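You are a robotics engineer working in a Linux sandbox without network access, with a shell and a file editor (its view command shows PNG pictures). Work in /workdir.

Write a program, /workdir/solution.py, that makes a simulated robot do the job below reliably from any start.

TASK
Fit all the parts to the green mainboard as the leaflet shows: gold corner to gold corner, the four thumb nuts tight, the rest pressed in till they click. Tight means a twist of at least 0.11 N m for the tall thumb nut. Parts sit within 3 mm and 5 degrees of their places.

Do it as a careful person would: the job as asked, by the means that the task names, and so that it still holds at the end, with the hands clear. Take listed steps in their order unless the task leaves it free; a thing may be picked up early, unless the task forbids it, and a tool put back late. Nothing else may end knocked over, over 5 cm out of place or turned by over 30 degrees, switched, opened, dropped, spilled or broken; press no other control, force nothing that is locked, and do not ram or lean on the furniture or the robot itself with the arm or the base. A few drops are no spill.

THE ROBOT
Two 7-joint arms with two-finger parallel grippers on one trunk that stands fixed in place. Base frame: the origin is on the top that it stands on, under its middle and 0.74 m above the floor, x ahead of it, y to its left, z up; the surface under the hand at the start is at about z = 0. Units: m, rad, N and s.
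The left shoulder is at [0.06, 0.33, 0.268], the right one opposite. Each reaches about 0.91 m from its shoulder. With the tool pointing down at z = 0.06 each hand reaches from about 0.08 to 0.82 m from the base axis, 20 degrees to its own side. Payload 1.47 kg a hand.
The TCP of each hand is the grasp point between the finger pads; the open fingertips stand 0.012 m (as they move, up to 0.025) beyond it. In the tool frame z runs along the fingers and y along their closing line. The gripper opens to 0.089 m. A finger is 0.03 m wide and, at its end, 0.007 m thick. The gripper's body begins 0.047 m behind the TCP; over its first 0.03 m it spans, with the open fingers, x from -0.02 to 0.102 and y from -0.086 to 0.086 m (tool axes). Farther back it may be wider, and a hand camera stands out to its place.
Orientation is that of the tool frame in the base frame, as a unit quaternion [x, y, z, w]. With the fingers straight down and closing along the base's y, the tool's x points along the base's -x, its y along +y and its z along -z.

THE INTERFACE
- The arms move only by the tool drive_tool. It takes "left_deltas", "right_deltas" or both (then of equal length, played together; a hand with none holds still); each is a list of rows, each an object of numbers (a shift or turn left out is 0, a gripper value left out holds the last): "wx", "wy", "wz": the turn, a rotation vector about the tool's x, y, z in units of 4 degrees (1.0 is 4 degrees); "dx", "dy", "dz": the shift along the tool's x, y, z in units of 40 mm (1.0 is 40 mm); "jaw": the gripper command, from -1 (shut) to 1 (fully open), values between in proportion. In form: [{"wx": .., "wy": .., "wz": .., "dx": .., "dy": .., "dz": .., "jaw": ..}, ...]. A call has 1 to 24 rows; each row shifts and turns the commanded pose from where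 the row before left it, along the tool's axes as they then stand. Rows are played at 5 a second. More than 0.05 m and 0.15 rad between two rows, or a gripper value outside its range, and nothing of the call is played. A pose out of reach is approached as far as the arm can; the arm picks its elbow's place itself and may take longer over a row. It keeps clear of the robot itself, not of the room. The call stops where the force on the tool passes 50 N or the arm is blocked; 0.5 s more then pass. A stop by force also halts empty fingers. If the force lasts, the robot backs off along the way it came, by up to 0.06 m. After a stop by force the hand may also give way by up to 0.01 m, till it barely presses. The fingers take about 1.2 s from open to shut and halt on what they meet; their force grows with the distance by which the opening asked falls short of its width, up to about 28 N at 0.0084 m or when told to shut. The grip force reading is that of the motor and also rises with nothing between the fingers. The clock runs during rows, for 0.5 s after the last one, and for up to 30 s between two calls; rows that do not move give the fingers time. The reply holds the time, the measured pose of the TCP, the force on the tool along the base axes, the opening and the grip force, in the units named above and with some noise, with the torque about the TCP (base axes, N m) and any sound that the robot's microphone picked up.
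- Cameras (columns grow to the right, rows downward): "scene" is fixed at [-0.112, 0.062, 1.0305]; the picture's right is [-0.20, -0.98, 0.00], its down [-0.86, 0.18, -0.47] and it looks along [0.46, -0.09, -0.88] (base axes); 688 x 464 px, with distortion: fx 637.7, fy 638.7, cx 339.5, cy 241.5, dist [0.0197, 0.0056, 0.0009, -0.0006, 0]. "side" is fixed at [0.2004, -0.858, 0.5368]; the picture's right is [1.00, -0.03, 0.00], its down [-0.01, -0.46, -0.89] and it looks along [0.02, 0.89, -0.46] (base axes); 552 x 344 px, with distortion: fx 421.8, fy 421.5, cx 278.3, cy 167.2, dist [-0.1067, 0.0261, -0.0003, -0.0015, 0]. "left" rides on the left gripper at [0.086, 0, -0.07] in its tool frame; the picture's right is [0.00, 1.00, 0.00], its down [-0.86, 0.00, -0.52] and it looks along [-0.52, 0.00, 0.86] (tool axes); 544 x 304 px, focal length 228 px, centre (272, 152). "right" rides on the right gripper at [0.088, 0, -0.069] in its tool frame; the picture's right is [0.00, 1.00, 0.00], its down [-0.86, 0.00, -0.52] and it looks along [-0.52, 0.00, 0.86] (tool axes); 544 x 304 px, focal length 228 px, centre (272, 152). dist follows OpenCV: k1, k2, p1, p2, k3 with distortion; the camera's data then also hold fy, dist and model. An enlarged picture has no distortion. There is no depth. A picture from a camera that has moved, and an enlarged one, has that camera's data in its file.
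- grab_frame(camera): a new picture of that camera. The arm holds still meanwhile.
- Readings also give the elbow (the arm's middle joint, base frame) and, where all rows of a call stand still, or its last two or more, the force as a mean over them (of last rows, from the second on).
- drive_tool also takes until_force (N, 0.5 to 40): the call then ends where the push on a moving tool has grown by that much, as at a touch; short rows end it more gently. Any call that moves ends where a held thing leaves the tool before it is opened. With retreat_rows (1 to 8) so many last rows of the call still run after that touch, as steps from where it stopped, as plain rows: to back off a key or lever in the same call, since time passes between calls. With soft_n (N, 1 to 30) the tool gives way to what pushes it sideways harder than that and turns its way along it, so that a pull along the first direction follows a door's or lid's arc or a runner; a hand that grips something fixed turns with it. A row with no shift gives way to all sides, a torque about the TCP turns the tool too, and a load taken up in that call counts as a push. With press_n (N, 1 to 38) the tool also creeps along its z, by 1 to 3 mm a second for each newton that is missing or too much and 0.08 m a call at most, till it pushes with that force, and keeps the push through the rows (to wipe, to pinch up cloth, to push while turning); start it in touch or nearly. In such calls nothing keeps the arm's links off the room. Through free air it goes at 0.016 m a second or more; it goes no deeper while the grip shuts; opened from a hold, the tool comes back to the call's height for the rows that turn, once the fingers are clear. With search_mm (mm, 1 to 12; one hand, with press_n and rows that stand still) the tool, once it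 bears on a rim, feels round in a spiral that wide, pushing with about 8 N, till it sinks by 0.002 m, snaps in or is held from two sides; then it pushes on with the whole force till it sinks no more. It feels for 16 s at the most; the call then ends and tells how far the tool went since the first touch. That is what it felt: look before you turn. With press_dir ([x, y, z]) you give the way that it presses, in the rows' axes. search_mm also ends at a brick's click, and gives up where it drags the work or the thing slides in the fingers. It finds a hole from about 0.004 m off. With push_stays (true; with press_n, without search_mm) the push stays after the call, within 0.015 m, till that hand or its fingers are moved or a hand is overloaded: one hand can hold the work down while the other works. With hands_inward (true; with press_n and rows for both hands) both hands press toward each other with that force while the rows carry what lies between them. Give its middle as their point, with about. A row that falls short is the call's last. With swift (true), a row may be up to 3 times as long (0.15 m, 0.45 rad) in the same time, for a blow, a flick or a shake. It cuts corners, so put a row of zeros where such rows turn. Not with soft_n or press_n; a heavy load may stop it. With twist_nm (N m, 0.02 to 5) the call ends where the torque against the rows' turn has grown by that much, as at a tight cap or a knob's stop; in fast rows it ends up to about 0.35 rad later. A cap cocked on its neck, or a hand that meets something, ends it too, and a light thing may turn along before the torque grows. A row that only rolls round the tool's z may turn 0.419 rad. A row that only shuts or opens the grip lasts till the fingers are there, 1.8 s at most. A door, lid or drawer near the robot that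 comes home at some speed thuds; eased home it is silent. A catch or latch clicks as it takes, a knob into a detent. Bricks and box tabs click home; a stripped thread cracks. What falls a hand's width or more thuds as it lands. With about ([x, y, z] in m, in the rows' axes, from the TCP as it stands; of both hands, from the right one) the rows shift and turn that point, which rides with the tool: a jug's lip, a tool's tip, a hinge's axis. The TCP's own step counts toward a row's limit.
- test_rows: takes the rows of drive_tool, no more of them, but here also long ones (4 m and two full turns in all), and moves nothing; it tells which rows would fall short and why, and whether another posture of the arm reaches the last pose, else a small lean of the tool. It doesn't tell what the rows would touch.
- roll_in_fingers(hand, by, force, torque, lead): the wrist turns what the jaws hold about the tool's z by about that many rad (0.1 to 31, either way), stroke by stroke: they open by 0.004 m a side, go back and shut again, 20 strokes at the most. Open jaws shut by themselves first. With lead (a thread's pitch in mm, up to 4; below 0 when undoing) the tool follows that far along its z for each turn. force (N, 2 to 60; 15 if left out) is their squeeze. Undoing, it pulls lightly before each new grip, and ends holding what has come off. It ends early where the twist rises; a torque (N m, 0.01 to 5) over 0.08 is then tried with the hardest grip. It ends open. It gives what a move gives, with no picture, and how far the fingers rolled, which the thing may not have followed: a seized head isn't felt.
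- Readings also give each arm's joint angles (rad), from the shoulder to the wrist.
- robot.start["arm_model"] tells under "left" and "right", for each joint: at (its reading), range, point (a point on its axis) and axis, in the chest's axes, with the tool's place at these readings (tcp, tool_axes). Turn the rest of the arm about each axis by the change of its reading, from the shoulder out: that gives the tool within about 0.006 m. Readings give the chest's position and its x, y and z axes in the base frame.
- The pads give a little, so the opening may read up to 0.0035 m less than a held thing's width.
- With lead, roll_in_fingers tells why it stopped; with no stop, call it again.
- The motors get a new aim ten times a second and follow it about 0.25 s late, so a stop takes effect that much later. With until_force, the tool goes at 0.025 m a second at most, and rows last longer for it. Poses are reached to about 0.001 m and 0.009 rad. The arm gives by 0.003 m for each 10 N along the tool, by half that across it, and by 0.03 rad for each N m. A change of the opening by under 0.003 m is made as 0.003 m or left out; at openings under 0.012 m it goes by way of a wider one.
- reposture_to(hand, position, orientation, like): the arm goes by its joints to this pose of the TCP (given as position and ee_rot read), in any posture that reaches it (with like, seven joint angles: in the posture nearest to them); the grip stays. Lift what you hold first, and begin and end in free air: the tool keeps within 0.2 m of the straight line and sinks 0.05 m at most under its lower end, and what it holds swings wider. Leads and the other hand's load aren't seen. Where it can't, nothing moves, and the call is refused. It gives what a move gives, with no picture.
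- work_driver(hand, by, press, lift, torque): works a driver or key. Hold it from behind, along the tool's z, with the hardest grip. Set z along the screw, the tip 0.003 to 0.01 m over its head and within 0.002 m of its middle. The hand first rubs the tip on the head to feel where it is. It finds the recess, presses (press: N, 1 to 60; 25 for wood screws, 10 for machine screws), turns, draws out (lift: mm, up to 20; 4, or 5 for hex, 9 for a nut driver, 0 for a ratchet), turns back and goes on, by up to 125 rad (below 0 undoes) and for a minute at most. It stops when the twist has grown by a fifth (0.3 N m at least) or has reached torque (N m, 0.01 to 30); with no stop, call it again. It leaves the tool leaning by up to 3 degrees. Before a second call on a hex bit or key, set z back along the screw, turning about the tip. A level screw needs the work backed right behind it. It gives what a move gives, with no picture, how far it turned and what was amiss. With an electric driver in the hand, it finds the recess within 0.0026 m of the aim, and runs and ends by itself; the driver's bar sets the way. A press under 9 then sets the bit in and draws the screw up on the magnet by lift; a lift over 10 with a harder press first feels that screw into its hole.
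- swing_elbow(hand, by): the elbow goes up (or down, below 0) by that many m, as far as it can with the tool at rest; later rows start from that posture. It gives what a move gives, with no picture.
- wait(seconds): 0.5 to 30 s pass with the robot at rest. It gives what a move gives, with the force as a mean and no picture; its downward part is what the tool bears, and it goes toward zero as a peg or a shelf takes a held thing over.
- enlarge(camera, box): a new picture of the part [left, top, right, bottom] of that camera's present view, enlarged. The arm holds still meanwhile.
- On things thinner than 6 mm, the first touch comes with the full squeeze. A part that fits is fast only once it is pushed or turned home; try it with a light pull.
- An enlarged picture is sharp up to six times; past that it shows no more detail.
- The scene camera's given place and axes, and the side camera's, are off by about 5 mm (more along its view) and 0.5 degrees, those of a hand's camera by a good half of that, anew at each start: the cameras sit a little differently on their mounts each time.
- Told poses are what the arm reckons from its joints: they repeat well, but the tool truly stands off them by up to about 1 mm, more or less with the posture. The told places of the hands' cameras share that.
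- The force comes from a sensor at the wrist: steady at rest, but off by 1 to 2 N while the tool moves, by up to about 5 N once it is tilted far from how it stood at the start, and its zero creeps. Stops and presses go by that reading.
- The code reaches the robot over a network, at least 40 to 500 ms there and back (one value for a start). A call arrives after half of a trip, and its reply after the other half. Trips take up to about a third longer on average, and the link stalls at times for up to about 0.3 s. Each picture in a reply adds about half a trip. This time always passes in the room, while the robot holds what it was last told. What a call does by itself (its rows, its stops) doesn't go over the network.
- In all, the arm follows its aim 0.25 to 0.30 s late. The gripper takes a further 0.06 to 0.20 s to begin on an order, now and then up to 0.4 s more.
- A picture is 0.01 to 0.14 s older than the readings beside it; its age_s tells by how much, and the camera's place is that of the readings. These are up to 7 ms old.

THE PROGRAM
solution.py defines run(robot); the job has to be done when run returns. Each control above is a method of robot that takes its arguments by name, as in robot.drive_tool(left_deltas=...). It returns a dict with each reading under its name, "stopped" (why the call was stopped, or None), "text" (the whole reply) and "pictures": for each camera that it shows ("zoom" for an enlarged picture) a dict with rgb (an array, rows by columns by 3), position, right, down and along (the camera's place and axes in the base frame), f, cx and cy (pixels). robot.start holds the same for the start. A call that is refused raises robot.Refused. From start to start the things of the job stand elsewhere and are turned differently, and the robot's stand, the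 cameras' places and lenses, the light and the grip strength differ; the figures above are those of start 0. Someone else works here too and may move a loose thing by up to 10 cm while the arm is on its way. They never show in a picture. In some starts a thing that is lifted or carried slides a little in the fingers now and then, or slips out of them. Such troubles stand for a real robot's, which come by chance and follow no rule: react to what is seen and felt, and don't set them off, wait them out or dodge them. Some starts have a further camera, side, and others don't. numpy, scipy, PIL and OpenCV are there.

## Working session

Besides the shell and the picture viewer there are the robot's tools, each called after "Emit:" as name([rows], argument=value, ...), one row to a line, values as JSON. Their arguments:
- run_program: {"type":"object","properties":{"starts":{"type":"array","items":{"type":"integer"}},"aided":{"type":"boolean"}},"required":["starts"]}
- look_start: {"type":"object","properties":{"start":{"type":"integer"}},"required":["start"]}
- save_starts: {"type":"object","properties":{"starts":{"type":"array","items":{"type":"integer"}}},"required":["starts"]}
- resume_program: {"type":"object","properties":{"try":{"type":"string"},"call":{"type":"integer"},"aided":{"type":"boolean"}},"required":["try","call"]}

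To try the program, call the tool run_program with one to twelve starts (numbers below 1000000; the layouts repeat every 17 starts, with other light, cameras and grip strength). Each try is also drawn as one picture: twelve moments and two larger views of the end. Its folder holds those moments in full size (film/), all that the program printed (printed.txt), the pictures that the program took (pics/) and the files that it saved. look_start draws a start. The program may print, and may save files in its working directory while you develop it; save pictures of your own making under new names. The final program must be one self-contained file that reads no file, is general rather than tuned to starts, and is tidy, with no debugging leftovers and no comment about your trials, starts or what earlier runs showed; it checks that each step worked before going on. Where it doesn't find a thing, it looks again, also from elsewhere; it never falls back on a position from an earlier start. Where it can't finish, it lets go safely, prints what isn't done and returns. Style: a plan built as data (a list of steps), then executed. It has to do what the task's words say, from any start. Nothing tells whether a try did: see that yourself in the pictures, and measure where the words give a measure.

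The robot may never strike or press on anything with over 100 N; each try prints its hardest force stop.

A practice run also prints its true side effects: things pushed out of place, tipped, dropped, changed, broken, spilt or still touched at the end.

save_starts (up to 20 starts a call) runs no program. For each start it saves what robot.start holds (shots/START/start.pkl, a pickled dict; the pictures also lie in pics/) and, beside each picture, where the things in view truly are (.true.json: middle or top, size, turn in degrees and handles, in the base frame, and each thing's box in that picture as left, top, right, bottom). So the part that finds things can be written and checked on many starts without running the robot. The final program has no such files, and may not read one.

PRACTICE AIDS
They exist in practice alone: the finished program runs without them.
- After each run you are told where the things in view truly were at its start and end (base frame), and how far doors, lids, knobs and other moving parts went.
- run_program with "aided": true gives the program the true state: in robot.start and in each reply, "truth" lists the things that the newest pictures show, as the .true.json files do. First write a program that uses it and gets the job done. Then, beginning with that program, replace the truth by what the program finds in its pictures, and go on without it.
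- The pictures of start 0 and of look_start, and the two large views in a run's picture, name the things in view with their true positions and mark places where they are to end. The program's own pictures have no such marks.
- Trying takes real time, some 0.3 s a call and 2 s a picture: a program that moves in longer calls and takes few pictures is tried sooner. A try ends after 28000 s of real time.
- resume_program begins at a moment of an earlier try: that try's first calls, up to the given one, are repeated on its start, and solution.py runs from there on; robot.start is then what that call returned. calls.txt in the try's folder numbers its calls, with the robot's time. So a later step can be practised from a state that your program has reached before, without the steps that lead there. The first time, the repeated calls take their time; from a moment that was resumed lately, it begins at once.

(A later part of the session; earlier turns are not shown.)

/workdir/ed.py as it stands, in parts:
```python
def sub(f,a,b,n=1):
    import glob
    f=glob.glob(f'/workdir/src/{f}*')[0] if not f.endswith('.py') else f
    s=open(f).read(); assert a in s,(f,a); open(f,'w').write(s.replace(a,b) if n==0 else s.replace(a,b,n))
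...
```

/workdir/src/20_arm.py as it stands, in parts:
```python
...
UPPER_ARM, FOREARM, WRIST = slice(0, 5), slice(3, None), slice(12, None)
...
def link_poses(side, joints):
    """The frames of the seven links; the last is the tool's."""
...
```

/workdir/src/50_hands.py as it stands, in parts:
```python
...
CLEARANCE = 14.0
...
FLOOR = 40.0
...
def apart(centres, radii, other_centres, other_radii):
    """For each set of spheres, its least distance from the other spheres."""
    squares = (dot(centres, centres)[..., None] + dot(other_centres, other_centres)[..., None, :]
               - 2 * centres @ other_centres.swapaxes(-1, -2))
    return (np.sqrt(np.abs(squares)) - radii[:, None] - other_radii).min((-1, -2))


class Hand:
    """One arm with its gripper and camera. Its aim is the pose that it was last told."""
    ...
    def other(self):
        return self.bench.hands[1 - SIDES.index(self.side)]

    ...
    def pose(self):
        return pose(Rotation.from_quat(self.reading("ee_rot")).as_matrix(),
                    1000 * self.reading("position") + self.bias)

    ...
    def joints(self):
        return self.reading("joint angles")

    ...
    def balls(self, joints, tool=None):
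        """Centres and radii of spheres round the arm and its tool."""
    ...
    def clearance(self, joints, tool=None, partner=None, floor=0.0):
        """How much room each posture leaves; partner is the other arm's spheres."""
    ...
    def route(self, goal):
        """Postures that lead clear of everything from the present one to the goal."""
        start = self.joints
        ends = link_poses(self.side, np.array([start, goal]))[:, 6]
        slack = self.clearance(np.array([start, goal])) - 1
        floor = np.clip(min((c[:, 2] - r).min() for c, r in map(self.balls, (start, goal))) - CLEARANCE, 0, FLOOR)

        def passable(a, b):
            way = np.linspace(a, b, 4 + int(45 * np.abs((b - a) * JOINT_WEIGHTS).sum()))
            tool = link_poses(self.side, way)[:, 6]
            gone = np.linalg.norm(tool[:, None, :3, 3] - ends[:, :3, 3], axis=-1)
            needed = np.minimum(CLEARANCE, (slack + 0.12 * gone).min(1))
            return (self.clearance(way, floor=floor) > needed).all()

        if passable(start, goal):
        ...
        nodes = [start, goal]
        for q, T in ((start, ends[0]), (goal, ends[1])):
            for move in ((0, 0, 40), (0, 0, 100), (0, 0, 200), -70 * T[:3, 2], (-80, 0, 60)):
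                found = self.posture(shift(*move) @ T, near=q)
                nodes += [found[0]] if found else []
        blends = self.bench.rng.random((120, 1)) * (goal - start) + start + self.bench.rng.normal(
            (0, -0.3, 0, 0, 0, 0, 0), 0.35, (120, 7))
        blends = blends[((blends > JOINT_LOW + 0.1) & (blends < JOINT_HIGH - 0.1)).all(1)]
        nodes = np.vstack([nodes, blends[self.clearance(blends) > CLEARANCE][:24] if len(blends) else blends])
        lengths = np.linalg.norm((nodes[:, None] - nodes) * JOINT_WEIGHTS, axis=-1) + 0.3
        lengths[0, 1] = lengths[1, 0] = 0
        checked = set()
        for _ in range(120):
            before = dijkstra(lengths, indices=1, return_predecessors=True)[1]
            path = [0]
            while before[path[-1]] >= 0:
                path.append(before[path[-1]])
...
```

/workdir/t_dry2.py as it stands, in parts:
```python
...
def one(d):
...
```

```bash
cd /workdir; cat fake.py t_dry2.py t_plan.py dev/main.py dev/devlog.py go.sh lib.py ed.py
```

```text
"""kinematic stand-in for the robot, for dry runs"""
exec(open("/workdir/lib.py").read())
class Fake:
    class Refused(Exception): pass
    def __init__(s,st):
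        s.start=dict(geo.start(st)); s.start['truth']=truth.things(st); s.q={h:np.array(s.start[h+'_joint angles']) for h in SIDES}; s.w={h:88.7 for h in SIDES}; s.t=0; s.n=0
    def rep(s,**k):
        r=dict(stopped=None,text='',clock=s.t,truth=s.start['truth'],pictures={}); s.n+=1
        for h in SIDES:
            T=link_poses(h,s.q[h])[6]; r.update({h+'_position':T[:3,3]/1000,h+'_ee_rot':Rotation.from_matrix(T[:3,:3]).as_quat(),h+'_joint angles':s.q[h],h+'_grip_width':s.w[h]/1000,h+'_wrist_force':[0,0,0]})
        r.update(k); return r
    def reposture_to(s,hand,position,orientation,like):
        s.t+=1.2+np.abs(s.q[hand]-like).max()*1.5; s.q[hand]=np.array(like); return s.rep()
    def drive_tool(s,**k):
        for h in SIDES:
            if h+'_deltas' in k:
                T=link_poses(h,s.q[h])[6]
                for r in k[h+'_deltas']:
                    T=T@step_pose(np.array([r.get(n,0) for n in ('dx','dy','dz','wx','wy','wz')])*[40,40,40,*np.radians([4,4,4])]); s.t+=.2
                    if 'jaw' in r: s.w[h]=(r['jaw']+1)*44.5
                q=postures(h,T,720,0.02); s.q[h]=q[((q-s.q[h])**2).sum(1).argmin()]
        return s.rep()
    def enlarge(s,camera,box):
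        c=dict(s.start['pictures'][camera])
        if camera in SIDES:
            T=link_poses(camera,s.q[camera])[6]@LENS; c.update(position=T[:3,3]/1000,right=T[:3,0],down=T[:3,1],along=T[:3,2])
        return s.rep(pictures={'zoom':c})
"""dry run of the manipulation with perfect vision: t_dry2.py 'runs/014*' [step indices]"""
exec(open('fake.py').read())
import traceback,io,contextlib
fit=lambda shape,T,*a,**k:T
judge=lambda *a,**k:(.9,.9,.9)
polish=lambda shape,T,*a,**k:(.9,T)
pinpoint=lambda *a,**k:.9
SPAN=[0]; _close=close_on
def close_on(hand,part,G,span,opening):
    SPAN[0]=span; _close(hand,part,G,span,opening); SPAN[0]=0
    hand.hold=inverse(G)
class F2(Fake):
    def drive_tool(s,**k):
        h=[h for h in BB[0].hands if h.side+'_deltas' in k][0]; rows=k[h.side+'_deltas']; stop=None; text=''
        if 'jaw' in rows[0]:
            s.w[h.side]=max((rows[0]['jaw']+1)*44.5,SPAN[0] if rows[0]['jaw']==-1 else 0); s.t+=1.5; return s.rep()
        T=shift(*-h.bias)@h.aim; uf=k.get('until_force',0)
        for r in rows:
            T=T@step_pose(np.array([r.get(n,0) for n in ('dx','dy','dz','wx','wy','wz')])*[40,40,40,*np.radians([4,4,4])]); s.t+=.2
        if uf>10: return s.rep(stopped='touch',text='heard: snap')
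        if uf==6: T[2,3]+=6; stop='touch'
        if uf==3: T[2,3]+=7; stop='touch'
        q=postures(h.side,T,720,0.02)
        if not len(q): raise s.Refused('reach')
        s.q[h.side]=q[((q-s.q[h.side])**2).sum(1).argmin()]
        return s.rep(stopped=stop)
    def roll_in_fingers(s,**k): s.t+=100; return s.rep(stopped='the twist at the wrist rose to the torque asked for')
def one(d):
    st=int(d.split('start')[1]); r=F2(st%17); s=pickle.load(open(glob.glob(d+'/*_end.pkl')[0],'rb'))
    for h in SIDES: r.q[h]=np.array(s['reply'][h+'_joint angles'])
    r.start.update(r.rep(pictures=r.start['pictures'])); b=restore(s,r)
    for h in b.hands: h.aim=h.pose
    out=[]; global say
    def say(*a):
        if a[0] in('PICK','TAKE','SETBACK'): msg.append(' '.join(map(str,a)).replace("'",''))
    for i,step in enumerate(PLAN):
        msg=[]; t=time.process_time(); t0=r.t
        if len(sys.argv)>2 and str(i) not in sys.argv[2:]:
            p=b.loose(step.kind)[0]; p.step=step; p.pose=seats(b,step)[0]; continue
        try:
            with contextlib.redirect_stdout(io.StringIO()): ok=persevere(b,lambda a:fit_part(b,step,a))
        except Exception: return out+[traceback.format_exc()[-900:]]
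        t=time.process_time()-t
        if not ok or t>12 or any('SETB' in m for m in msg) or os.environ.get('ALL'): out.append(f'{st%17:2} {i} {step.kind.name[:6]} {"ok" if ok else "FAILED"} cpu{t:.0f} sim{r.t-t0:.0f} '+' | '.join(msg)[:420])
        if not ok:
            for h in b.hands: h.held=None
            p=([p for p in b.parts if p.step is step]+b.loose(step.kind))[0]; p.step=step; p.pose=seats(b,step)[0]
    return out+[f'{st%17} sim {r.t:.0f} calls {r.n}']
if __name__=='__main__':
    from multiprocessing import Pool
    for r in Pool(2).imap(one,sorted(glob.glob(sys.argv[1]))): print('\n'.join(r))
"""dry planning on captured end states"""
exec(open('lib.py').read())
def one(d):
    s=pickle.load(open(glob.glob(d+'/*_end.pkl')[0],'rb')); b=restore(s); out=[]
    for step in PLAN:
        t=time.time(); c=b.loose(step.kind)
        if not c: continue
        if len(sys.argv)>2 and not step.kind.name.startswith(tuple(sys.argv[2:])): c[0].step=step; c[0].pose=seats(b,step)[0]; continue
        g=plan_pick(b,c,step,0); p=g.sites[0].parts[0] if g else c[0]
        m=f'{int(d.split("start")[1])%17:2} {step.kind.name[:6]} {time.time()-t:.1f}s '
        if g:
            ho=isinstance(g.sites[-1],Sharing); m+="MOVE "*(len(g.sites)==1)+f'c{g.cost:.1f} {g.hand.side[0]} {"HO" if ho else "  "} tilt{lean(p.pose[:3,:3]@g.G[:3,:3]):.0f}/{lean(g.G):.0f} w{g.span:.0f}/{g.openings[0]:.0f} tip{apply(g.G,[0,0,tip(g.span)]).round(0)}'
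            if ho:
                h=g.hand; h.held,h.hold,h.span=p,inverse(g.G),g.span; t=time.time(); k=plan_taking(h,step); h.held=None
                m+=f' -> c{k.cost:.1f} {lean(k.G):.0f} w{k.span:.0f} tip{apply(k.G,[0,0,tip(k.span)]).round(0)} {time.time()-t:.1f}s' if k else ' NO TAKER'
        else: m+='NONE '+bf(p.pose)+str(p.centre.round())
        out.append(m); p.step=step; p.pose=seats(b,step)[0]
    return out
if __name__=='__main__':
    from multiprocessing import Pool
    for r in Pool(2).map(one,sorted(glob.glob(sys.argv[1])),1): print('\n'.join(r))
def dev_restore(robot,f):
    s,cams=pickle.load(open(f,'rb')); robot.start.setdefault('pictures',{})
    b=Bench(robot); BB[0]=b; b.cameras=cams; b.camera_error=s['camera_error']; b.traces=s['traces']
    b.furnish(s['board'],(LEAFLET,s['leaflet'][0]) if s['leaflet'] else (LEAFLET_ROOM,s['board']))
    b.parts=[Part(KINDS[k],T,None if i is None else PLAN[i],f) for (k,T,i),f in zip(s['parts'],s['fast'])]
    for h,d in zip(b.hands,s['hands']):
        h.__dict__.update(d); h.held=None if d['held'] is None else b.parts[d['held']]
    return b
def mark(b,tag):
    say('=====',tag,'clock',b.reply['clock'],'pic',NN[0])
    pickle.dump((state(b),{k:{**c,'rgb':np.zeros_like(c['rgb'])[...,:1]} for k,c in b.cameras.items()}),open(f'state_{tag}.pk','wb'))
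def told(b,kind):
    nm={'processor':'new processor','memory stick':'red memory stick','thumb nut':'tall thumb nut'}.get(kind.name,kind.name)
    for t in b.reply.get('truth') or []:
        if t['name']==nm: say('TRUTH',nm,apply(inverse(b.board),1000*np.array(t['centre'])).round(1),t['yaw'],t['tilt'])
def run(robot):
    try:
        if RESUME: b=dev_restore(robot,RESUME)
        else:
            b=Bench(robot); BB[0]=b
            persevere(b,lambda a:get_bearings(b)); persevere(b,lambda a:search(b,lambda:len(b.parts)==len(PLAN)))
        bad=[]
        for i in STEPS:
            mark(b,i)
            if not persevere(b,lambda a:fit_part(b,PLAN[i],a)):
                bad.append(i)
                for hand in b.hands: persevere(b,lambda a:hand.held and put_down(hand))
            told(b,PLAN[i].kind)
        mark(b,'end')
        for hand in b.hands: persevere(b,lambda a:hand.stand_by())
        print('failed',bad,'clock',b.reply['clock'],'cpu',round(time.process_time()))
    except Exception:
        say(traceback.format_exc()); print(traceback.format_exc()[-600:])
import pickle,time,os,traceback
cv2.setNumThreads(1)
np.set_printoptions(precision=2,suppress=True,linewidth=220)
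LOGS=[None]; BB=[None]; NN=[0]
def say(*a):
    if LOGS[0] is None: LOGS[0]=open(os.environ.get('LOGF','log.txt'),'w')
    c=BB[0].reply.get('clock',0) if BB[0] else 0
    print(f'[{c:.0f}|{time.process_time():.0f}]',*a,file=LOGS[0]); LOGS[0].flush()
def bf(T):
    B=BB[0].board if BB[0] and BB[0].board is not None else np.eye(4)
    M=inverse(B)@T; return f'{M[:3,3].round(1)} r{np.degrees(rotvec(M[:3,:3])).round(1)}'
def log(hand,reply,aim):
    BB[0]=hand.bench; P=hand.pose
    extra=[l for l in reply['text'].split('\n') if l and not l.startswith(('clock','left_','right_','chest','left joints','right joints','stopped'))]
    st=(reply['stopped'] or '').replace('the force on the tool changed by as much as was asked','TOUCH').split(';')[0]
    B=hand.bench.board if hand.bench.board is not None else np.eye(4)
    say('   .',hand.side[0],apply(inverse(B),P[:3,3]).round(1),'e',(B[:3,:3].T@(P[:3,3]-aim[:3,3])).round(1),f'{angle_between(P,aim):.1f}','F',hand.reading('wrist_force'),f'w{hand.width:.1f}','q',hand.joints.round(1),st,'|'.join(extra))
def keep(tag,obj):
    NN[0]+=1; pickle.dump(obj,open(f'{NN[0]:03d}_{tag}.pkl','wb'))
DUMP=[True]
def dump(v,hand):
    b=BB[0]
    if b is None or not DUMP[0]: return
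    v.n=NN[0]+1
    keep(hand.side if hand else 'scene',dict(jpg=cv2.imencode('.png',v.rgb,[cv2.IMWRITE_PNG_COMPRESSION,1])[1],T=v.T,f=v.f,c=v.c,screens=[(s.solids,T) for s,T in v.screens],state=state(b),truth=b.reply.get('truth')))
def state(b):
    return dict(board=b.board,leaflet=[T for s,T in b.fixtures if s is LEAFLET],parts=[(KINDS.index(p.kind),p.pose,None if p.step is None else [s is p.step for s in PLAN].index(True)) for p in b.parts],
        hands=[dict(bias=h.bias,camera_error=h.camera_error,aim=h.aim,hold=h.hold,span=h.span,held=b.parts.index(h.held) if h.held else None) for h in b.hands],camera_error=b.camera_error,
        fast=[p.fast for p in b.parts],traces=b.traces,reply={k:v for k,v in b.reply.items() if k not in('pictures','truth','arm_model')})
#!/bin/bash
# go.sh STEPS [RESUME file] [extra dev files]
cd /workdir; echo "STEPS=$1; RESUME='${2:+/workdir/$2}'" > dev/opt.py; shift; shift; python build.py dev/opt.py dev/main.py "$@"
import glob,pickle,os,sys,time
os.environ.setdefault('OMP_NUM_THREADS','1'); os.environ.setdefault('OPENBLAS_NUM_THREADS','1')
os.environ.setdefault('LOGF','/workdir/v/log.txt')
_fs=sorted(glob.glob('/workdir/src/*.py'))
for _f in _fs[:2]+['/workdir/dev/devlog.py']+_fs[2:]: exec(compile(open(_f).read(),_f,'exec'))
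cv2.setNumThreads(1)
from mont import mont
import geo,truth
DUMP[0]=False
WB=np.array([[0,1,0],[-1,0,0],[0,0,1.]])
def boardof(st): return pose(WB,geo.off(st%17)*1000+[320,60,0])
def overlay(v,items,gamma=0.75,r=10):
    im=np.ascontiguousarray((255*(v.rgb[:,:,::-1]/255)**gamma).astype(np.uint8))
    for it in items:
        sh,T=it[:2]; col=it[2] if len(it)>2 else (0,0,255)
        pp,t,w=sh.outline(apply(inverse(T),v.eye),it[3] if len(it)>3 else 500)
        for p in v.project(apply(T,pp)):
            if np.abs(p).max()<2000: cv2.circle(im,(int(p[0]*16),int(p[1]*16)),r,col,-1,cv2.LINE_AA,4)
    return im
def crop(v,P,size,out=150):
    s=v.scale(P); k=out/(size*s); c=v.project(P)
    M=np.array([[k,0,out/2-k*c[0]],[0,k,out/2-k*c[1]]]); rgb=cv2.warpAffine(cv2.GaussianBlur(v.rgb,(0,0),max(.3/k,.1)),M,(out,out),flags=cv2.INTER_CUBIC)
    cc=M@np.r_[v.c,1]; return View(rgb,v.T,v.f*k,*cc)
def label(im,t,y=11): cv2.putText(im,t,(1,y),0,.4,(0,255,255)); return im
def ldv(f):
    d=pickle.load(open(f,'rb')); v=View(d['rgb'] if 'rgb' in d else cv2.imdecode(d['jpg'],1),d['T'],d['f'],*d['c']); v.d=d; v.name=os.path.basename(f)[:-4]
    if 'screens' in d: v.screens=[(Shape(s),T) for s,T in d['screens']]
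    else: v.screens=[(fingers(w) if d['tool'] is not None and distance(P,d['tool'])<1 else gripper(w),P) for w,P in d['hands']]
    return v
def data(st,pat,run='01[12]'): return [ldv(f) for f in sorted(glob.glob(f'/workdir/runs/{run}_start{st}/*_{pat}.pkl'))]
def pic(d,n): return ldv(glob.glob(f'{d}/{n:03d}_*.pkl')[0])
def tiles_of(st):
    hs,B,C=pickle.load(open('/workdir/cal.pkl','rb'))[st]; vs=data(st,'whole')+data(st,'tile')
    for v in vs: v.T=C@v.T
    return B,vs
def restore(s,robot=None):
    class R: start={**s['reply'],'pictures':None}
    b=Bench(robot or R); BB[0]=b; b.camera_error=s['camera_error']
    b.furnish(s['board'],(LEAFLET,s['leaflet'][0]) if s['leaflet'] else (LEAFLET_ROOM,s['board']))
    b.parts=[Part(KINDS[k],T,None if i is None else PLAN[i]) for k,T,i in s['parts']]
    for h,d in zip(b.hands,s['hands']):
        h.__dict__.update(d); h.held=None if d['held'] is None else b.parts[d['held']]
    return b
TN={'processor':'new processor','memory stick':'red memory stick','thumb nut':'tall thumb nut'}
def sub(f,a,b,n=1):
    import glob
    f=glob.glob(f'/workdir/src/{f}*')[0] if not f.endswith('.py') else f
    s=open(f).read(); assert a in s,(f,a); open(f,'w').write(s.replace(a,b) if n==0 else s.replace(a,b,n))
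def between(f,a,b,new):
    import glob
    f=glob.glob(f'/workdir/src/{f}*')[0]
    s=open(f).read(); i=s.index(a); j=s.index(b,i) if b else len(s); open(f,'w').write(s[:i]+new+s[j:])
```

```bash
cd /workdir; cat > /tmp/e.py <<'E'
from ed import *
sub('50','''        slack = self.clearance(np.array([start, goal])) - 1
        floor = np.clip(min((c[:, 2] - r).min() for c, r in map(self.balls, (start, goal))) - CLEARANCE, 0, FLOOR)
''','''        lowest = min((centres[:, 2] - radii).min() for centres, radii in map(self.balls, (start, goal)))
        floor = np.clip(lowest - CLEARANCE, 0, FLOOR)
        slack = self.clearance(np.array([start, goal]), floor=floor) - 1
''')
sub('50','blends[self.clearance(blends) > CLEARANCE]','blends[self.clearance(blends, floor=floor) > CLEARANCE]')
E
PYTHONPATH=. python /tmp/e.py; time ALL=1 timeout 550 python t_dry2.py 'runs/014*4[57]' 0 1 2 3 4 8 12 13 16
```

```text
11 0 proces ok cpu6 sim69 PICK left c2.8 [Site, Site] tilt 14/15 38.0 [45.0, 47.0] [ 0.  -7.6  3.5] | SETBACK no free way for the right arm 0 | SETBACK no free way for the right arm 0 | PICK left c3.4 [Site, Site] tilt 15/15 38.0 [50.0, 47.0] [-7.6  0.   4.5] | SETBACK the right camera cannot get a view 0
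11 1 blue h FAILED cpu18 sim187 PICK right c0.8 [Site, Site] tilt 6/0 40.0 [52.0, 49.0] [0.  0.  7.6] | SETBACK no free way for the left arm 0 | SETBACK no free way for the left arm 0 | PICK right c1.0 [Site, Site] tilt 0/0 40.0 [52.0, 49.0] [0.  0.  7.6] | SETBACK no free way for the left arm 0 | SETBACK no free way for the left arm 0 | SETBACK no free way for the left arm 0 | PICK right c1.2 [Site, Site] tilt 0/0 30.0 [42.0, 39.0] [0.  0.  7.6] |
11 2 narrow ok cpu2 sim74 PICK left c4.5 [Site, Sharing] tilt 1/90 58.0 [70.0, 68.0] [ 0.  -3.6  4.4] | TAKE c0.6 tilt 0 12.0 [0.  0.  8.8]
11 3 copper ok cpu1 sim37 PICK right c0.8 [Site, Site] tilt 0/0 50.0 [62.0, 59.0] [ 0.   0.  11.4]
11 4 thumb  ok cpu6 sim188 PICK right c3.4 [Site, Site] tilt 52/30 20.0 [32.0, 29.0] [ 6. -0. 28.] | SETBACK no free way for the left arm 0 | SETBACK no free way for the left arm 0 | PICK right c0.7 [Site, Site] tilt 0/0 20.0 [32.0, 29.0] [ 0.  0. 28.]
11 8 memory ok cpu1 sim49 PICK right c1.0 [Site, Site] tilt 1/0 6.8 [18.8, 15.8] [ 0.  0. 17.]
11 12 securi ok cpu12 sim118 PICK left c5.9 [Site, Sharing] tilt 2/90 18.7 [25.7, 28.7] [0.  0.  2.2] | TAKE c0.8 tilt 0 9.6 [ 0.   0.  21.4] | SETBACK no free way for the left arm 0 | SETBACK no free way for the left arm 0 | PICK left c0.8 [Site, Site] tilt 0/0 9.6 [21.6, 18.6] [ 0.   0.  16.6] | SETBACK no free way for the right arm 0 | SETBACK no free way for the right arm 0
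11 13 licenc ok cpu5 sim80 PICK right c0.6 [Site, Site] tilt 1/0 9.0 [21.0, 18.0] [ 0.   0.  31.8] | SETBACK no free way for the left arm 0 | SETBACK no free way for the left arm 0 | PICK right c0.8 [Site, Site] tilt 0/0 9.0 [21.0, 18.0] [ 0.   0.  31.8]
11 16 graphi ok cpu2 sim77 PICK left c5.2 [Site, Sharing] tilt 11/90 62.0 [74.0, 72.0] [36. -5. 31.] | TAKE c1.0 tilt 0 15.0 [ 1.5  0.  48.8]
11 sim 878 calls 458
13 0 proces ok cpu6 sim75 PICK left c2.8 [Site, Site] tilt 13/15 38.0 [45.0, 47.0] [ 0.  -7.6  3.5] | SETBACK no free way for the right arm 0 | SETBACK no free way for the right arm 0 | PICK right c3.0 [Site, Site] tilt 15/15 38.0 [50.0, 47.0] [7.6 0.  3.5]
13 1 blue h ok cpu1 sim49 PICK left c0.8 [Site, Site] tilt 0/0 40.0 [52.0, 49.0] [0.  0.  7.6]
13 2 narrow ok cpu1 sim38 PICK right c0.5 [Site, Site] tilt 2/0 12.0 [24.0, 21.0] [0.  0.  8.8]
13 3 copper ok cpu1 sim48 PICK left c1.0 [Site, Site] tilt 1/0 50.0 [62.0, 59.0] [ 0.   0.  11.4]
13 4 thumb  ok cpu13 sim178 PICK left c4.4 [Site, Sharing] tilt 2/90 11.0 [23.0, 21.0] [-4.67  4.67  8.4 ] | TAKE c0.6 tilt 0 20.0 [ 0.  0. 28.]
13 8 memory ok cpu1 sim45 PICK right c1.0 [Site, Site] tilt 0/0 6.8 [18.8, 15.8] [ 0.  0. 17.]
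13 12 securi ok cpu18 sim149 PICK right c8.6 [Site] tilt 2/90 18.7 [25.7] [ 0.  -2.  28.6] | SETBACK the security module has been put down, to be taken anew 0 | PICK right c4.9 [Site, Sharing] tilt 2/90 18.7 [30.7, 28.7] [ 0.  -4.   2.2] | TAKE c0.7 tilt 0 9.6 [ 0.   0.  21.4] | SETBACK no free way for the right arm 0 | PICK left c0.7 [Site, Site] tilt 0/0 9.6 [21.6, 18.6] [ 0.   0.  16.6]
13 13 licenc ok cpu5 sim79 PICK right c0.6 [Site, Site] tilt 1/0 9.0 [21.0, 18.0] [ 0.   0.  31.8] | SETBACK no free way for the left arm 0 | SETBACK no free way for the left arm 0 | PICK right c0.9 [Site, Site] tilt 0/0 18.0 [30.0, 27.0] [ 0.    0.   35.35]
13 16 graphi ok cpu2 sim76 PICK left c6.8 [Site, Sharing] tilt 16/90 62.0 [74.0, 72.0] [42. -2. 31.] | TAKE c1.0 tilt 0 15.0 [ 1.5  0.  48.8]
13 sim 738 calls 395
real	0m55.025s
user	1m40.649s
sys	0m2.323s
```

```bash
cd /workdir; cat src/30*; ls runs | tr '\n' ' '
```

```text
# ---------------------------------------------------------------------------
# Pictures, and fitting solid models to them
# ---------------------------------------------------------------------------

# For each colour: its hue and the tolerance on that, then its range of saturation and of brightness.
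COLOURS = {
    "red": (357, 16, 0.42, 1.1, 0.06, 1.1), "orange": (24, 9, 0.45, 1.1, 0.20, 1.1),
    "copper": (21, 16, 0.22, 1.1, 0.08, 1.1), "gold": (40, 14, 0.26, 1.1, 0.13, 1.1),
    "yellow": (49, 9, 0.42, 1.1, 0.20, 1.1), "green": (135, 35, 0.20, 1.1, 0.06, 1.1),
    "blue": (218, 16, 0.46, 1.1, 0.06, 1.1), "purple": (263, 20, 0.31, 1.1, 0.12, 1.1),
    "white": (0, 360, -0.1, 0.22, 0.34, 1.1), "metal": (0, 360, -0.1, 0.24, 0.16, 1.1),
    "black": (0, 360, -0.1, 1.1, -0.1, 0.29)}
SQUARE = np.ones((3, 3), np.uint8)


def likeness(hsv, colour):
    """How well each pixel agrees with the named colour, from 0 to 1."""
    hue, tolerance, dull, vivid, dark, bright = COLOURS[colour]
    h, s, v = np.moveaxis(hsv, -1, 0)
    margins = ((tolerance - np.abs((h - hue + 180) % 360 - 180)) / 8, (s - dull) / 0.12,
               (vivid - s) / 0.12, (v - dark) / 0.1, (bright - v) / 0.1)
    return np.clip(0.5 + np.minimum.reduce(margins), 0, 1)


def slopes(rgb, blur):
    """The colour gradients of a picture, scaled so that its grain stays under about 1."""
    tone = cv2.GaussianBlur((rgb.astype(np.float32) / 255) ** 0.75, (0, 0), blur)
    gx, gy = cv2.Sobel(tone, -1, 1, 0), cv2.Sobel(tone, -1, 0, 1)
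    size = np.sqrt(dot(gx[::3, ::3], gx[::3, ::3]) + dot(gy[::3, ::3], gy[::3, ::3]))
    grain = 2.2 * np.percentile(np.r_[size[size > 0], 0], 30) + 0.012
    return gx / grain, gy / grain


def sample(image, pixels):
    pixels = pixels.astype(np.float32)
    return cv2.remap(image, pixels[..., 0], pixels[..., 1], cv2.INTER_LINEAR)


def hidden(points, eye, things):
    """Whether any of the posed shapes stands between each point and the eye."""
    result, middle = np.zeros(len(points), bool), points.mean(0)
    if things:
        sight = eye - middle
        towards = np.array([T[:3, :3] @ shape.centre + T[:3, 3] for shape, T in things]) - middle
        aside = towards - np.clip(towards @ sight / (sight @ sight), 0, 1)[:, None] * sight
        for (shape, T), room in zip(things, length(aside) - length(points - middle).max()):
            if room < shape.radius:
                result |= shape.hides((points - T[:3, 3]) @ T[:3, :3], (eye - T[:3, 3]) @ T[:3, :3])
    return result


class View:
    """A picture without distortion; T is its camera's pose (x right, y down, z ahead)."""

    def __init__(self, rgb, T, f, cx, cy):
        self.rgb, self.T, self.f, self.c = np.ascontiguousarray(rgb), T, f, np.array([cx, cy])
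        self.size = np.array(rgb.shape[1::-1])
        self.screens = []

    @property
    def eye(self):
        return self.T[:3, 3]

    @cached_property
    def slopes(self):
        return slopes(self.rgb, 1.1)

    @cached_property
    def hsv(self):
        return cv2.cvtColor(cv2.GaussianBlur(self.rgb.astype(np.float32) / 255, (0, 0), 1.0),
                            cv2.COLOR_RGB2HSV)

    def project(self, points):
        q = (points - self.eye) @ self.T[:3, :3]
        return self.c + self.f * q[..., :2] / np.maximum(q[..., 2:], 1.0)

    def cast(self, points, z):
        """Where the lines of sight through the points meet the level z."""
        rays = points - self.eye
        return self.eye + rays * ((z - self.eye[2]) / rays[..., 2:])

    def scale(self, point):
        """Pixels for each mm at that point."""
        return self.f / max((point - self.eye) @ self.T[:3, 2], 1.0)

    def shows(self, points, others=()):
        """Whether each point is in the picture, and not behind a gripper or one of the others."""
        uv = self.project(points)
        seen = ((uv > 3) & (uv < self.size - 4)).all(-1)
        if seen.any():
            lifted = (points + 1.5 * unit(self.eye - points))[seen]
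            seen[seen] = ~hidden(lifted, self.eye, (*self.screens, *others))
        return seen

    def looks(self, points, colour):
        """How well the picture agrees with the colour at each point."""
        columns, rows = np.clip(self.project(points), 0, self.size - 1).round().astype(int).T
        return likeness(self.hsv[rows, columns], colour)

    def edge_strength(self, pixels, normals):
        """How strong an edge with these normals is at these pixels (n by m by 2)."""
        gx, gy = (sample(g, pixels) for g in self.slopes)
        nx, ny = normals.astype(np.float32).T[:, :, None, None]
        across, along = gx * nx + gy * ny, gy * nx - gx * ny
        return length(across) - 1.2 * length(along)


class Tracing:
    """The edges of a shape that a picture should show, and where it does show edges."""

    def __init__(self, view, shape, T, others, most):
        local, tangent, weight = shape.outline(apply(inverse(T), view.eye), most)
        points = apply(T, local)
        self.view, self.scale = view, view.scale(apply(T, shape.centre))
        along = view.project(apply(T, local + tangent)) - view.project(points)
        weight = weight * np.minimum(length(along) / self.scale, 1)
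        keep = view.shows(points, others) & (weight > 0.1)
        self.local, self.tangent, self.weight = local[keep], tangent[keep], weight[keep]
        self.whole = weight.sum() + 1e-9

    def match(self, T, reach):
        """For each point the best edge within reach: its offset, quality and plane of sight."""
        view, sigma = self.view, max(reach * self.scale, 1.5)
        if not len(self.local):
            return np.zeros(0), np.zeros(0), np.zeros((0, 3))
        uv = view.project(apply(T, self.local))
        along = unit(view.project(apply(T, self.local + self.tangent)) - uv)
        normal = along[:, ::-1] * [-1, 1]
        stride = max(1.0, sigma / 6)
        n = int(np.ceil(2.2 * sigma / stride))
        steps = np.arange(-n, n + 1) * stride
        line = uv[:, None] + steps[:, None] * normal[:, None]
        g = sum(view.edge_strength(line + s * along[:, None], normal) for s in (-1.5, 1.5)) / 2
        inner = g[:, 1:-1]
        peak = (inner >= g[:, :-2]) & (inner > g[:, 2:]) & (inner > 0.7)
        worth = peak * np.sqrt(np.clip(inner, 0, 30)) * np.exp(-0.5 * (steps[1:-1] / sigma) ** 2)
        rows, best = np.arange(len(g)), worth.argmax(1) + 1
        a, b, c = g[rows, best - 1], g[rows, best], g[rows, best + 1]
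        between = np.clip(0.5 * (a - c) / np.minimum(a - 2 * b + c, -1e-6), -0.5, 0.5)
        offset = steps[best] + stride * between
        quality = peak[rows, best - 1] * np.clip((b - 0.4) / 2.0, 0, 1)
        planes = unit(np.c_[view.f * normal, dot(view.c - uv, normal) - offset])
        return offset, quality, planes @ view.T[:3, :3].T

    def agreement(self, T):
        """The weighted number of points that lie on an edge."""
        offset, quality, _ = self.match(T, 0.5)
        near = np.exp(-0.5 * (offset / max(0.5 * self.scale, 1.1)) ** 2)
        return (self.weight * quality * near).sum()


def fit(shape, T, views, spread, reaches=(2.0, 1.2, 0.7, 0.4), others=(), pivot=None, most=260):
    """Move the shape from T till its edges lie on those of the pictures.

    Spread is how far it is likely to be off, in mm and degrees, along the pivot's axes.
    """
    pivot = pose(None, apply(T, shape.centre)) if pivot is None else pivot
    from_pivot, axes = inverse(pivot) @ T, pivot[:3, :3]
    stiffness = 1 / (np.asarray(spread) * np.repeat([1, np.pi / 180], 3)) ** 2
    v, traced = np.zeros(6), np.full(6, np.inf)
    for reach in reaches:
        if np.abs((v - traced) * np.repeat([1, 50], 3)).max() > 3:
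            tracings, traced = [Tracing(view, shape, T, others, most) for view in views], v
        matches = [tracing.match(T, reach) for tracing in tracings]
        for _ in range(2):
            H, g = np.diag(stiffness), stiffness * v
            for t, (_, quality, planes) in zip(tracings, matches):
                points = apply(T, t.local)
                miss = dot(points - t.view.eye, planes)
                J = np.c_[planes @ axes, np.cross(points - apply(pivot, v[:3]), planes) @ axes]
                noise = max(0.2, 0.5 / t.scale)
                w = 40 * t.weight * quality / t.whole / noise ** 2 / (1 + (2 * miss / reach) ** 2)
                H, g = H + (J.T * w) @ J, g + (J.T * w) @ miss
            v = v - np.linalg.solve(H, g)
            T = pivot @ step_pose(v) @ from_pivot
    return T


def judge(shape, T, views, others=()):
    """How well the pictures bear out the shape at T: by edges, by colours, and the share seen."""
    edges, colours, seen = np.zeros(2), np.zeros(2), 0.0
    for view in views:
        tracing = Tracing(view, shape, T, others, 300)
        edges += tracing.agreement(T), tracing.weight.sum()
        seen += tracing.weight.sum() / tracing.whole / len(views)
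        points, names, weight = shape.patches(apply(inverse(T), view.eye), 150)
        points = apply(T, points)
        weight = weight * view.shows(points, others)
        for name in set(names):
            k = names == name
            colours += weight[k] @ view.looks(points[k], name), weight[k].sum()
    return edges[0] / (edges[1] + 1), colours[0] / (colours[1] + 0.5), seen


def merit(shape, T, views, others=()):
    """The judgement as one number: 0 for nothing there, 1 for a perfect match.

    A pose that would explain only a small patch of the pictures counts for less.
    """
    edges, colours, seen = judge(shape, T, views, others)
    bulk = np.mean([shape.bulk(apply(inverse(T), view.eye)) for view in views])
    return edges * np.sqrt(colours) * min(1.0, seen / 0.6) * bulk


class Chart:
    """A picture redrawn on a level square, for trying a shape at all its cells at once."""

    def __init__(self, view, centre, half, pitch):
        self.view, self.centre, self.pitch = view, np.asarray(centre, float), pitch
        self.middle = int(half / pitch)
        x, y = np.meshgrid(*[np.arange(-self.middle, self.middle + 1) * pitch] * 2)
        grid = self.centre + np.stack([x, y, 0 * x], -1)
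        blur = 0.4 * pitch * view.scale(self.centre) + 0.1
        rgb = sample(cv2.GaussianBlur(view.rgb, (0, 0), blur), view.project(grid))
        self.hsv = cv2.cvtColor(rgb.astype(np.float32) / 255, cv2.COLOR_RGB2HSV)
        gx, gy = slopes(rgb, 0.6)
        xx, xy, yy = dot(gx, gx), dot(gx, gy), dot(gy, gy)
        size = np.sqrt(xx + yy)
        self.angle = np.arctan2(2 * xy, xx - yy) / 2
        self.strength = np.clip((size - 1) / 4, 0, 1) * (size > 0.8 * cv2.dilate(size, SQUARE))
        self.ground = view.cast(grid[::2, ::2], 0)
        self.shown = np.ones(self.ground.shape[:2], bool)
        self.cover([])

    def cover(self, things):
        """Leave out what these things hide."""
        self.shown &= self.view.shows(self.ground, things)
        self.open = cv2.erode(cv2.resize(self.shown.astype(np.uint8), self.angle.shape), SQUARE)
        self.layers = {}
        return self

    def cells(self, points):
        flat = self.view.cast(points, self.centre[2]) - self.centre
        return np.round(np.clip(flat[:, :2] / self.pitch, -9999, 9999)).astype(np.int32)

    def layer(self, key):
        """The evidence at each cell for a colour, or for an edge in one of eight directions."""
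        if key not in self.layers:
            if key in COLOURS:
                layer = np.where(self.open, likeness(self.hsv, key), 0.2) - 0.5
            else:
                along = np.maximum(np.cos(2 * self.angle - key * np.pi / 4), 0) ** 2
                along = (along * self.strength * self.open).astype(np.float32)
                wide = cv2.dilate(along, SQUARE)
                layer = 0.3 * along + 0.7 * wide - 0.5 * cv2.blur(wide, (11, 11))
            self.layers[key] = layer.astype(np.float32)
        return self.layers[key]

    def total(self, cells, keys, weights):
        """For each cell, the weighted sum of the keyed layers at these offsets from it."""
        n = len(self.open)
        result = np.zeros((n, n), np.float32)
        weights = weights / (weights.sum() + 1e-9)
        for (x, y), key, w in zip(cells.tolist(), keys.tolist(), weights.tolist()):
            if max(abs(x), abs(y)) < n:
                to = result[max(-y, 0):n - max(y, 0), max(-x, 0):n - max(x, 0)]
                layer = self.layer(key)[max(y, 0):n + min(y, 0), max(x, 0):n + min(x, 0)]
                cv2.scaleAdd(layer, w, to, to)
        return result

    def places(self, shape, T, count=1, detail=70):
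        """Slide the shape over the level from T; the scores and poses of its best places."""
        eye, level = apply(inverse(T), self.view.eye), self.centre[2]
        local, tangent, weight = shape.outline(eye, detail)
        a, b = (self.view.cast(apply(T, p), level) for p in (local, local + tangent))
        across = np.round(np.arctan2((b - a)[:, 0], (a - b)[:, 1]) * 8 / np.pi).astype(int) % 8
        weight = weight * np.minimum(length(b - a), 1)
        score = self.total(self.cells(a), across, weight)
        points, names, weight = shape.patches(eye, detail // 2)
        score += 0.5 * self.total(self.cells(apply(T, points)), names, weight)
        score *= shape.bulk(eye)
        depth = (apply(T, shape.centre) - self.view.eye)[2] / (level - self.view.eye[2])
        found = []
        for _ in range(count):
            _, best, _, cell = cv2.minMaxLoc(score)
            found.append((best, shift(*(np.array(cell) - self.middle) * self.pitch * depth) @ T))
            cv2.circle(score, cell, int(0.3 * shape.radius / self.pitch), -1, -1)
        return found

    def search(self, shape, poses, count=1, detail=70):
        """The best places for all of the poses, the best first."""
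        return sorted((place for T in poses for place in self.places(shape, T, count, detail)),
                      key=lambda place: -place[0])
002_start14 003_start14 004_start14 005_start14 006_start0 006_start1 006_start14 006_start6 007_start1 007_start10 007_start11 007_start13 007_start14 007_start3 008_start14 009_start1 009_start10 009_start14 009_start16 009_start3 010_start10 011_start17 011_start18 011_start19 011_start20 011_start21 011_start22 011_start23 011_start24 011_start25 012_start26 012_start27 012_start28 012_start29 012_start30 012_start31 012_start32 012_start33 013_start34 014_start37 014_start40 014_start42 014_start44 014_start45 014_start46 014_start47 014_start50 015_start11 015_start13 
```

```bash
cd /workdir; cat > /tmp/dbg.py <<'E'
import sys
src=open('/workdir/t_dry2.py').read().split("if __name__")[0]
exec(src)
_route=Hand.route
def route(self,goal):
    try: return _route(self,goal)
    except Setback:
        s=self.joints; way=np.linspace(s,goal,12)
        print('FAIL',self.side,'start',s.round(1),'goal',goal.round(1),link_poses(self.side,goal)[6][:3,3].round(),'other',self.other.pose[:3,3].round(),self.other.joints.round(1),file=sys.stderr)
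        c,r=self.balls(way)
        print('  cl',self.clearance(way).round(),'other',apart(c,r,*self.other.balls(self.other.joints)).round(),'self',apart(c[:,WRIST],r[WRIST],c[:,UPPER_ARM],r[UPPER_ARM]).round(),file=sys.stderr)
        raise
Hand.route=route
sys.argv=['x','x','0','1','4','13']
one('runs/014_start45')
E
python /tmp/dbg.py 2>&1 | head -40
```

```text
FAIL right start [-0.6 -0.6 -0.3  2.1 -0.2  1.7  0.2] goal [ 1.2 -0.4  0.1  2.8 -0.7  0.4 -1.9] [206.  36. 170.] other [279.  79.  77.] [ 1.5 -0.1 -0.7  2.6  0.2  0.8  0.6]
  cl [ 28.  26. -15. -44. -79.   3.  28.  28.  28.  -2. -30.  28.] other [299. 299. 302. 305. 309. 311. 210. 120.  66.  -2. -30.  30.] self [244. 247. 249. 240. 230. 222. 213. 194. 175. 155. 135. 115.]
FAIL right start [-0.6 -0.6 -0.3  2.1 -0.2  1.7  0.2] goal [ 1.2 -0.4  0.1  2.7 -0.7  0.5 -1.8] [204.  39. 170.] other [279.  79.  77.] [ 1.5 -0.1 -0.7  2.6  0.2  0.8  0.6]
  cl [ 28.  26. -15. -44. -77.   5.  28.  28.  28.  -6. -31.  23.] other [299. 299. 302. 305. 309. 310. 208. 116.  59.  -6. -31.  31.] self [244. 247. 249. 242. 232. 224. 217. 198. 180. 161. 142. 123.]
FAIL left start [ 0.4 -0.7 -0.4  2.1 -0.3  1.7  0.4] goal [ 0.9 -0.2  0.3  2.7 -0.8  1.1 -0.8] [290. 104. 143.] other [386. 162.  80.] [ 0.9  0.6  0.1  1.7 -0.   0.9  1. ]
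  cl [ 28.  28.  28.  28.  10. -29. -51. -77. -72. -44. -10.  28.] other [154. 112.  72.  36.  10. -29. -51. -77. -72. -44. -10.  33.] self [197. 206. 212. 211. 212. 211. 204. 195. 180. 164. 148. 133.]
FAIL left start [ 0.4 -0.7 -0.4  2.1 -0.3  1.7  0.4] goal [ 0.7 -0.3  0.6  2.7 -0.8  1.  -0.9] [289. 106. 143.] other [386. 162.  80.] [ 1.1  0.6 -0.1  1.7  0.1  0.9  0.9]
  cl [ 28.  28.  28.  28.   9. -30. -45. -71. -76. -47.  -8.  28.] other [154. 112.  71.  36.   9. -30. -45. -71. -76. -47.  -8.  33.] self [197. 208. 215. 216. 217. 210. 203. 191. 175. 158. 142. 125.]
FAIL left start [-0.2 -0.6 -0.1  2.1 -0.1  1.6  0.1] goal [ 0.7 -0.3  0.6  2.7 -0.8  1.  -0.9] [289. 106. 143.] other [386. 162.  80.] [ 1.1  0.6 -0.1  1.7  0.1  0.9  0.9]
  cl [ 28.  28.  28.  28.  13. -23. -65. -78. -76. -49. -11.  28.] other [154. 114.  76.  45.  13. -23. -65. -78. -76. -49. -11.  31.] self [225. 224. 222. 218. 212. 204. 198. 193. 177. 161. 144. 128.]
FAIL left start [-0.2 -0.6 -0.1  2.1 -0.1  1.6  0.1] goal [ 1.1 -0.3  0.2  2.7 -0.9  1.1 -0.8] [288. 108. 143.] other [386. 162.  80.] [ 1.1  0.6 -0.1  1.7  0.1  0.9  0.9]
  cl [ 28.  28.  28.  28.  18. -21. -62. -71. -71. -45. -10.  28.] other [154. 116.  80.  50.  18. -21. -62. -71. -71. -45. -10.  30.] self [225. 222. 219. 215. 207. 199. 193. 188. 173. 156. 139. 122.]
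FAIL left start [-0.2 -0.6 -0.1  2.1 -0.1  1.6  0.1] goal [ 0.  -0.5  1.2  2.6 -0.4  0.9 -1.1] [295.  97. 143.] other [386. 162.  80.] [ 1.1  0.6 -0.1  1.7  0.1  0.9  0.9]
  cl [ 28.  28.  28.  28.   3. -30. -51. -77. -85. -58.  -9.  28.] other [154. 111.  69.  32.   3. -30. -51. -77. -85. -58.  -9.  29.] self [225. 228. 227. 225. 222. 217. 211. 206. 196. 182. 168. 154.]
FAIL left start [-0.2 -0.6 -0.1  2.1 -0.1  1.6  0.1] goal [ 1.1 -0.3  0.2  2.7 -0.9  1.1 -0.8] [281. 107. 143.] other [386. 162.  81.] [ 0.8  0.6  0.2  1.7 -0.2  0.9 -0.5]
  cl [ 28.  28.  28.  28.  16. -25. -59. -70. -73. -50.  -7.  26.] other [154. 114.  78.  48.  16. -25. -59. -70. -73. -50.  -7.  26.] self [225. 222. 219. 214. 206. 198. 191. 185. 172. 155. 137. 120.]
FAIL left start [-0.2 -0.6 -0.1  2.1 -0.1  1.6  0.1] goal [ 0.9 -0.2  0.4  2.7 -0.8  1.1 -0.8] [285. 101. 143.] other [386. 162.  81.] [ 0.9  0.6  0.1  1.7 -0.1  0.9 -0.6]
  cl [ 28.  28.  28.  28.  12. -24. -61. -77. -71. -45.  -6.  27.] other [154. 114.  76.  44.  12. -24. -61. -77. -71. -45.  -6.  27.] self [225. 224. 221. 218. 211. 204. 198. 193. 184. 168. 153. 137.]
FAIL left start [-0.2 -0.6 -0.1  2.1 -0.1  1.6  0.1] goal [ 1.2 -0.3  0.1  2.7 -0.9  1.1 -0.8] [280. 110. 143.] other [386. 162.  81.] [ 0.9  0.6  0.1  1.7 -0.1  0.9 -0.6]
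  cl [ 28.  28.  28.  28.  17. -26. -58. -67. -72. -52.  -8.  25.] other [154. 115.  79.  50.  17. -26. -58. -67. -72. -52.  -8.  25.] self [225. 222. 218. 212. 204. 195. 188. 182. 167. 149. 131. 113.]
FAIL left start [-0.2 -0.6 -0.1  2.1 -0.1  1.6  0.1] goal [ 1.1 -0.3  0.1  2.7 -0.9  1.1 -0.8] [287. 109. 143.] other [386. 162.  83.] [0.9 0.7 0.  1.5 0.2 1.1 0.8]
  cl [ 28.  28.  28.  28.   6. -45. -34. -62. -44. -32.   9.  28.] other [172. 135. 103.  68.   6. -45. -34. -62. -44. -32.   9.  49.] self [225. 222. 219. 214. 206. 198. 191. 186. 170. 153. 136. 118.]
FAIL left start [-0.2 -0.6 -0.1  2.1 -0.1  1.6  0.1] goal [ 1.7 -0.8 -0.1  2.8 -0.6  1.3 -1.2] [167. 106. 201.] other [260. 129. 138.] [1.1 0.6 0.1 1.4 0.  1.6 0.1]
  cl [ 28.  28. -13. -49. -60. -61. -73. -81. -47. -12.   8.  24.] other [ 82.  33. -13. -49. -60. -61. -73. -81. -47. -12.   8.  33.] self [225. 213. 200. 188. 170. 152. 137. 123. 112. 101.  91.  85.]
FAIL left start [-0.2 -0.6 -0.1  2.1 -0.1  1.6  0.1] goal [ 1.6 -0.9 -0.   2.9 -0.6  1.2 -1.3] [167. 109. 201.] other [260. 129. 138.] [1.1 0.6 0.1 1.4 0.  1.6 0.1]
  cl [ 28.  28. -13. -48. -58. -64. -72. -80. -46. -11.   7.  28.] other [ 82.  33. -13. -48. -58. -64. -72. -80. -46. -11.   7.  31.] self [225. 213. 199. 187. 168. 150. 134. 120. 109. 100.  90.  83.]
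FAIL left start [-0.2 -0.6 -0.1  2.1 -0.1  1.6  0.1] goal [-0.4 -0.3  1.6  2.4 -0.6  1.  -0.9] [320.  40. 150.] other [414. 106. 110.] [ 0.9  0.4  0.   1.8 -0.   0.9 -0.7]
  cl [ 28.  28.  28.  28.  28.  -1. -47. -76. -92. -46. -14.  24.] other [199. 160. 124.  90.  44.  -1. -47. -76. -92. -46. -14.  24.] self [225. 231. 236. 240. 241. 240. 239. 238. 235. 230. 222. 214.]
FAIL left start [-0.2 -0.6 -0.1  2.1 -0.1  1.6  0.1] goal [ 1.1 -0.1  0.1  2.5 -0.9  1.1 -0.8] [314.  50. 150.] other [414. 106. 110.] [ 0.9  0.4  0.   1.8 -0.   0.9 -0.7]
  cl [ 28.  28.  28.  28.  28.  13. -45. -59. -86. -57. -19.  28.] other [199. 166. 135. 105.  61.  13. -45. -59. -86. -57. -19.  28.] self [225. 228. 229. 231. 229. 226. 225. 225. 219. 208. 197. 187.]
```

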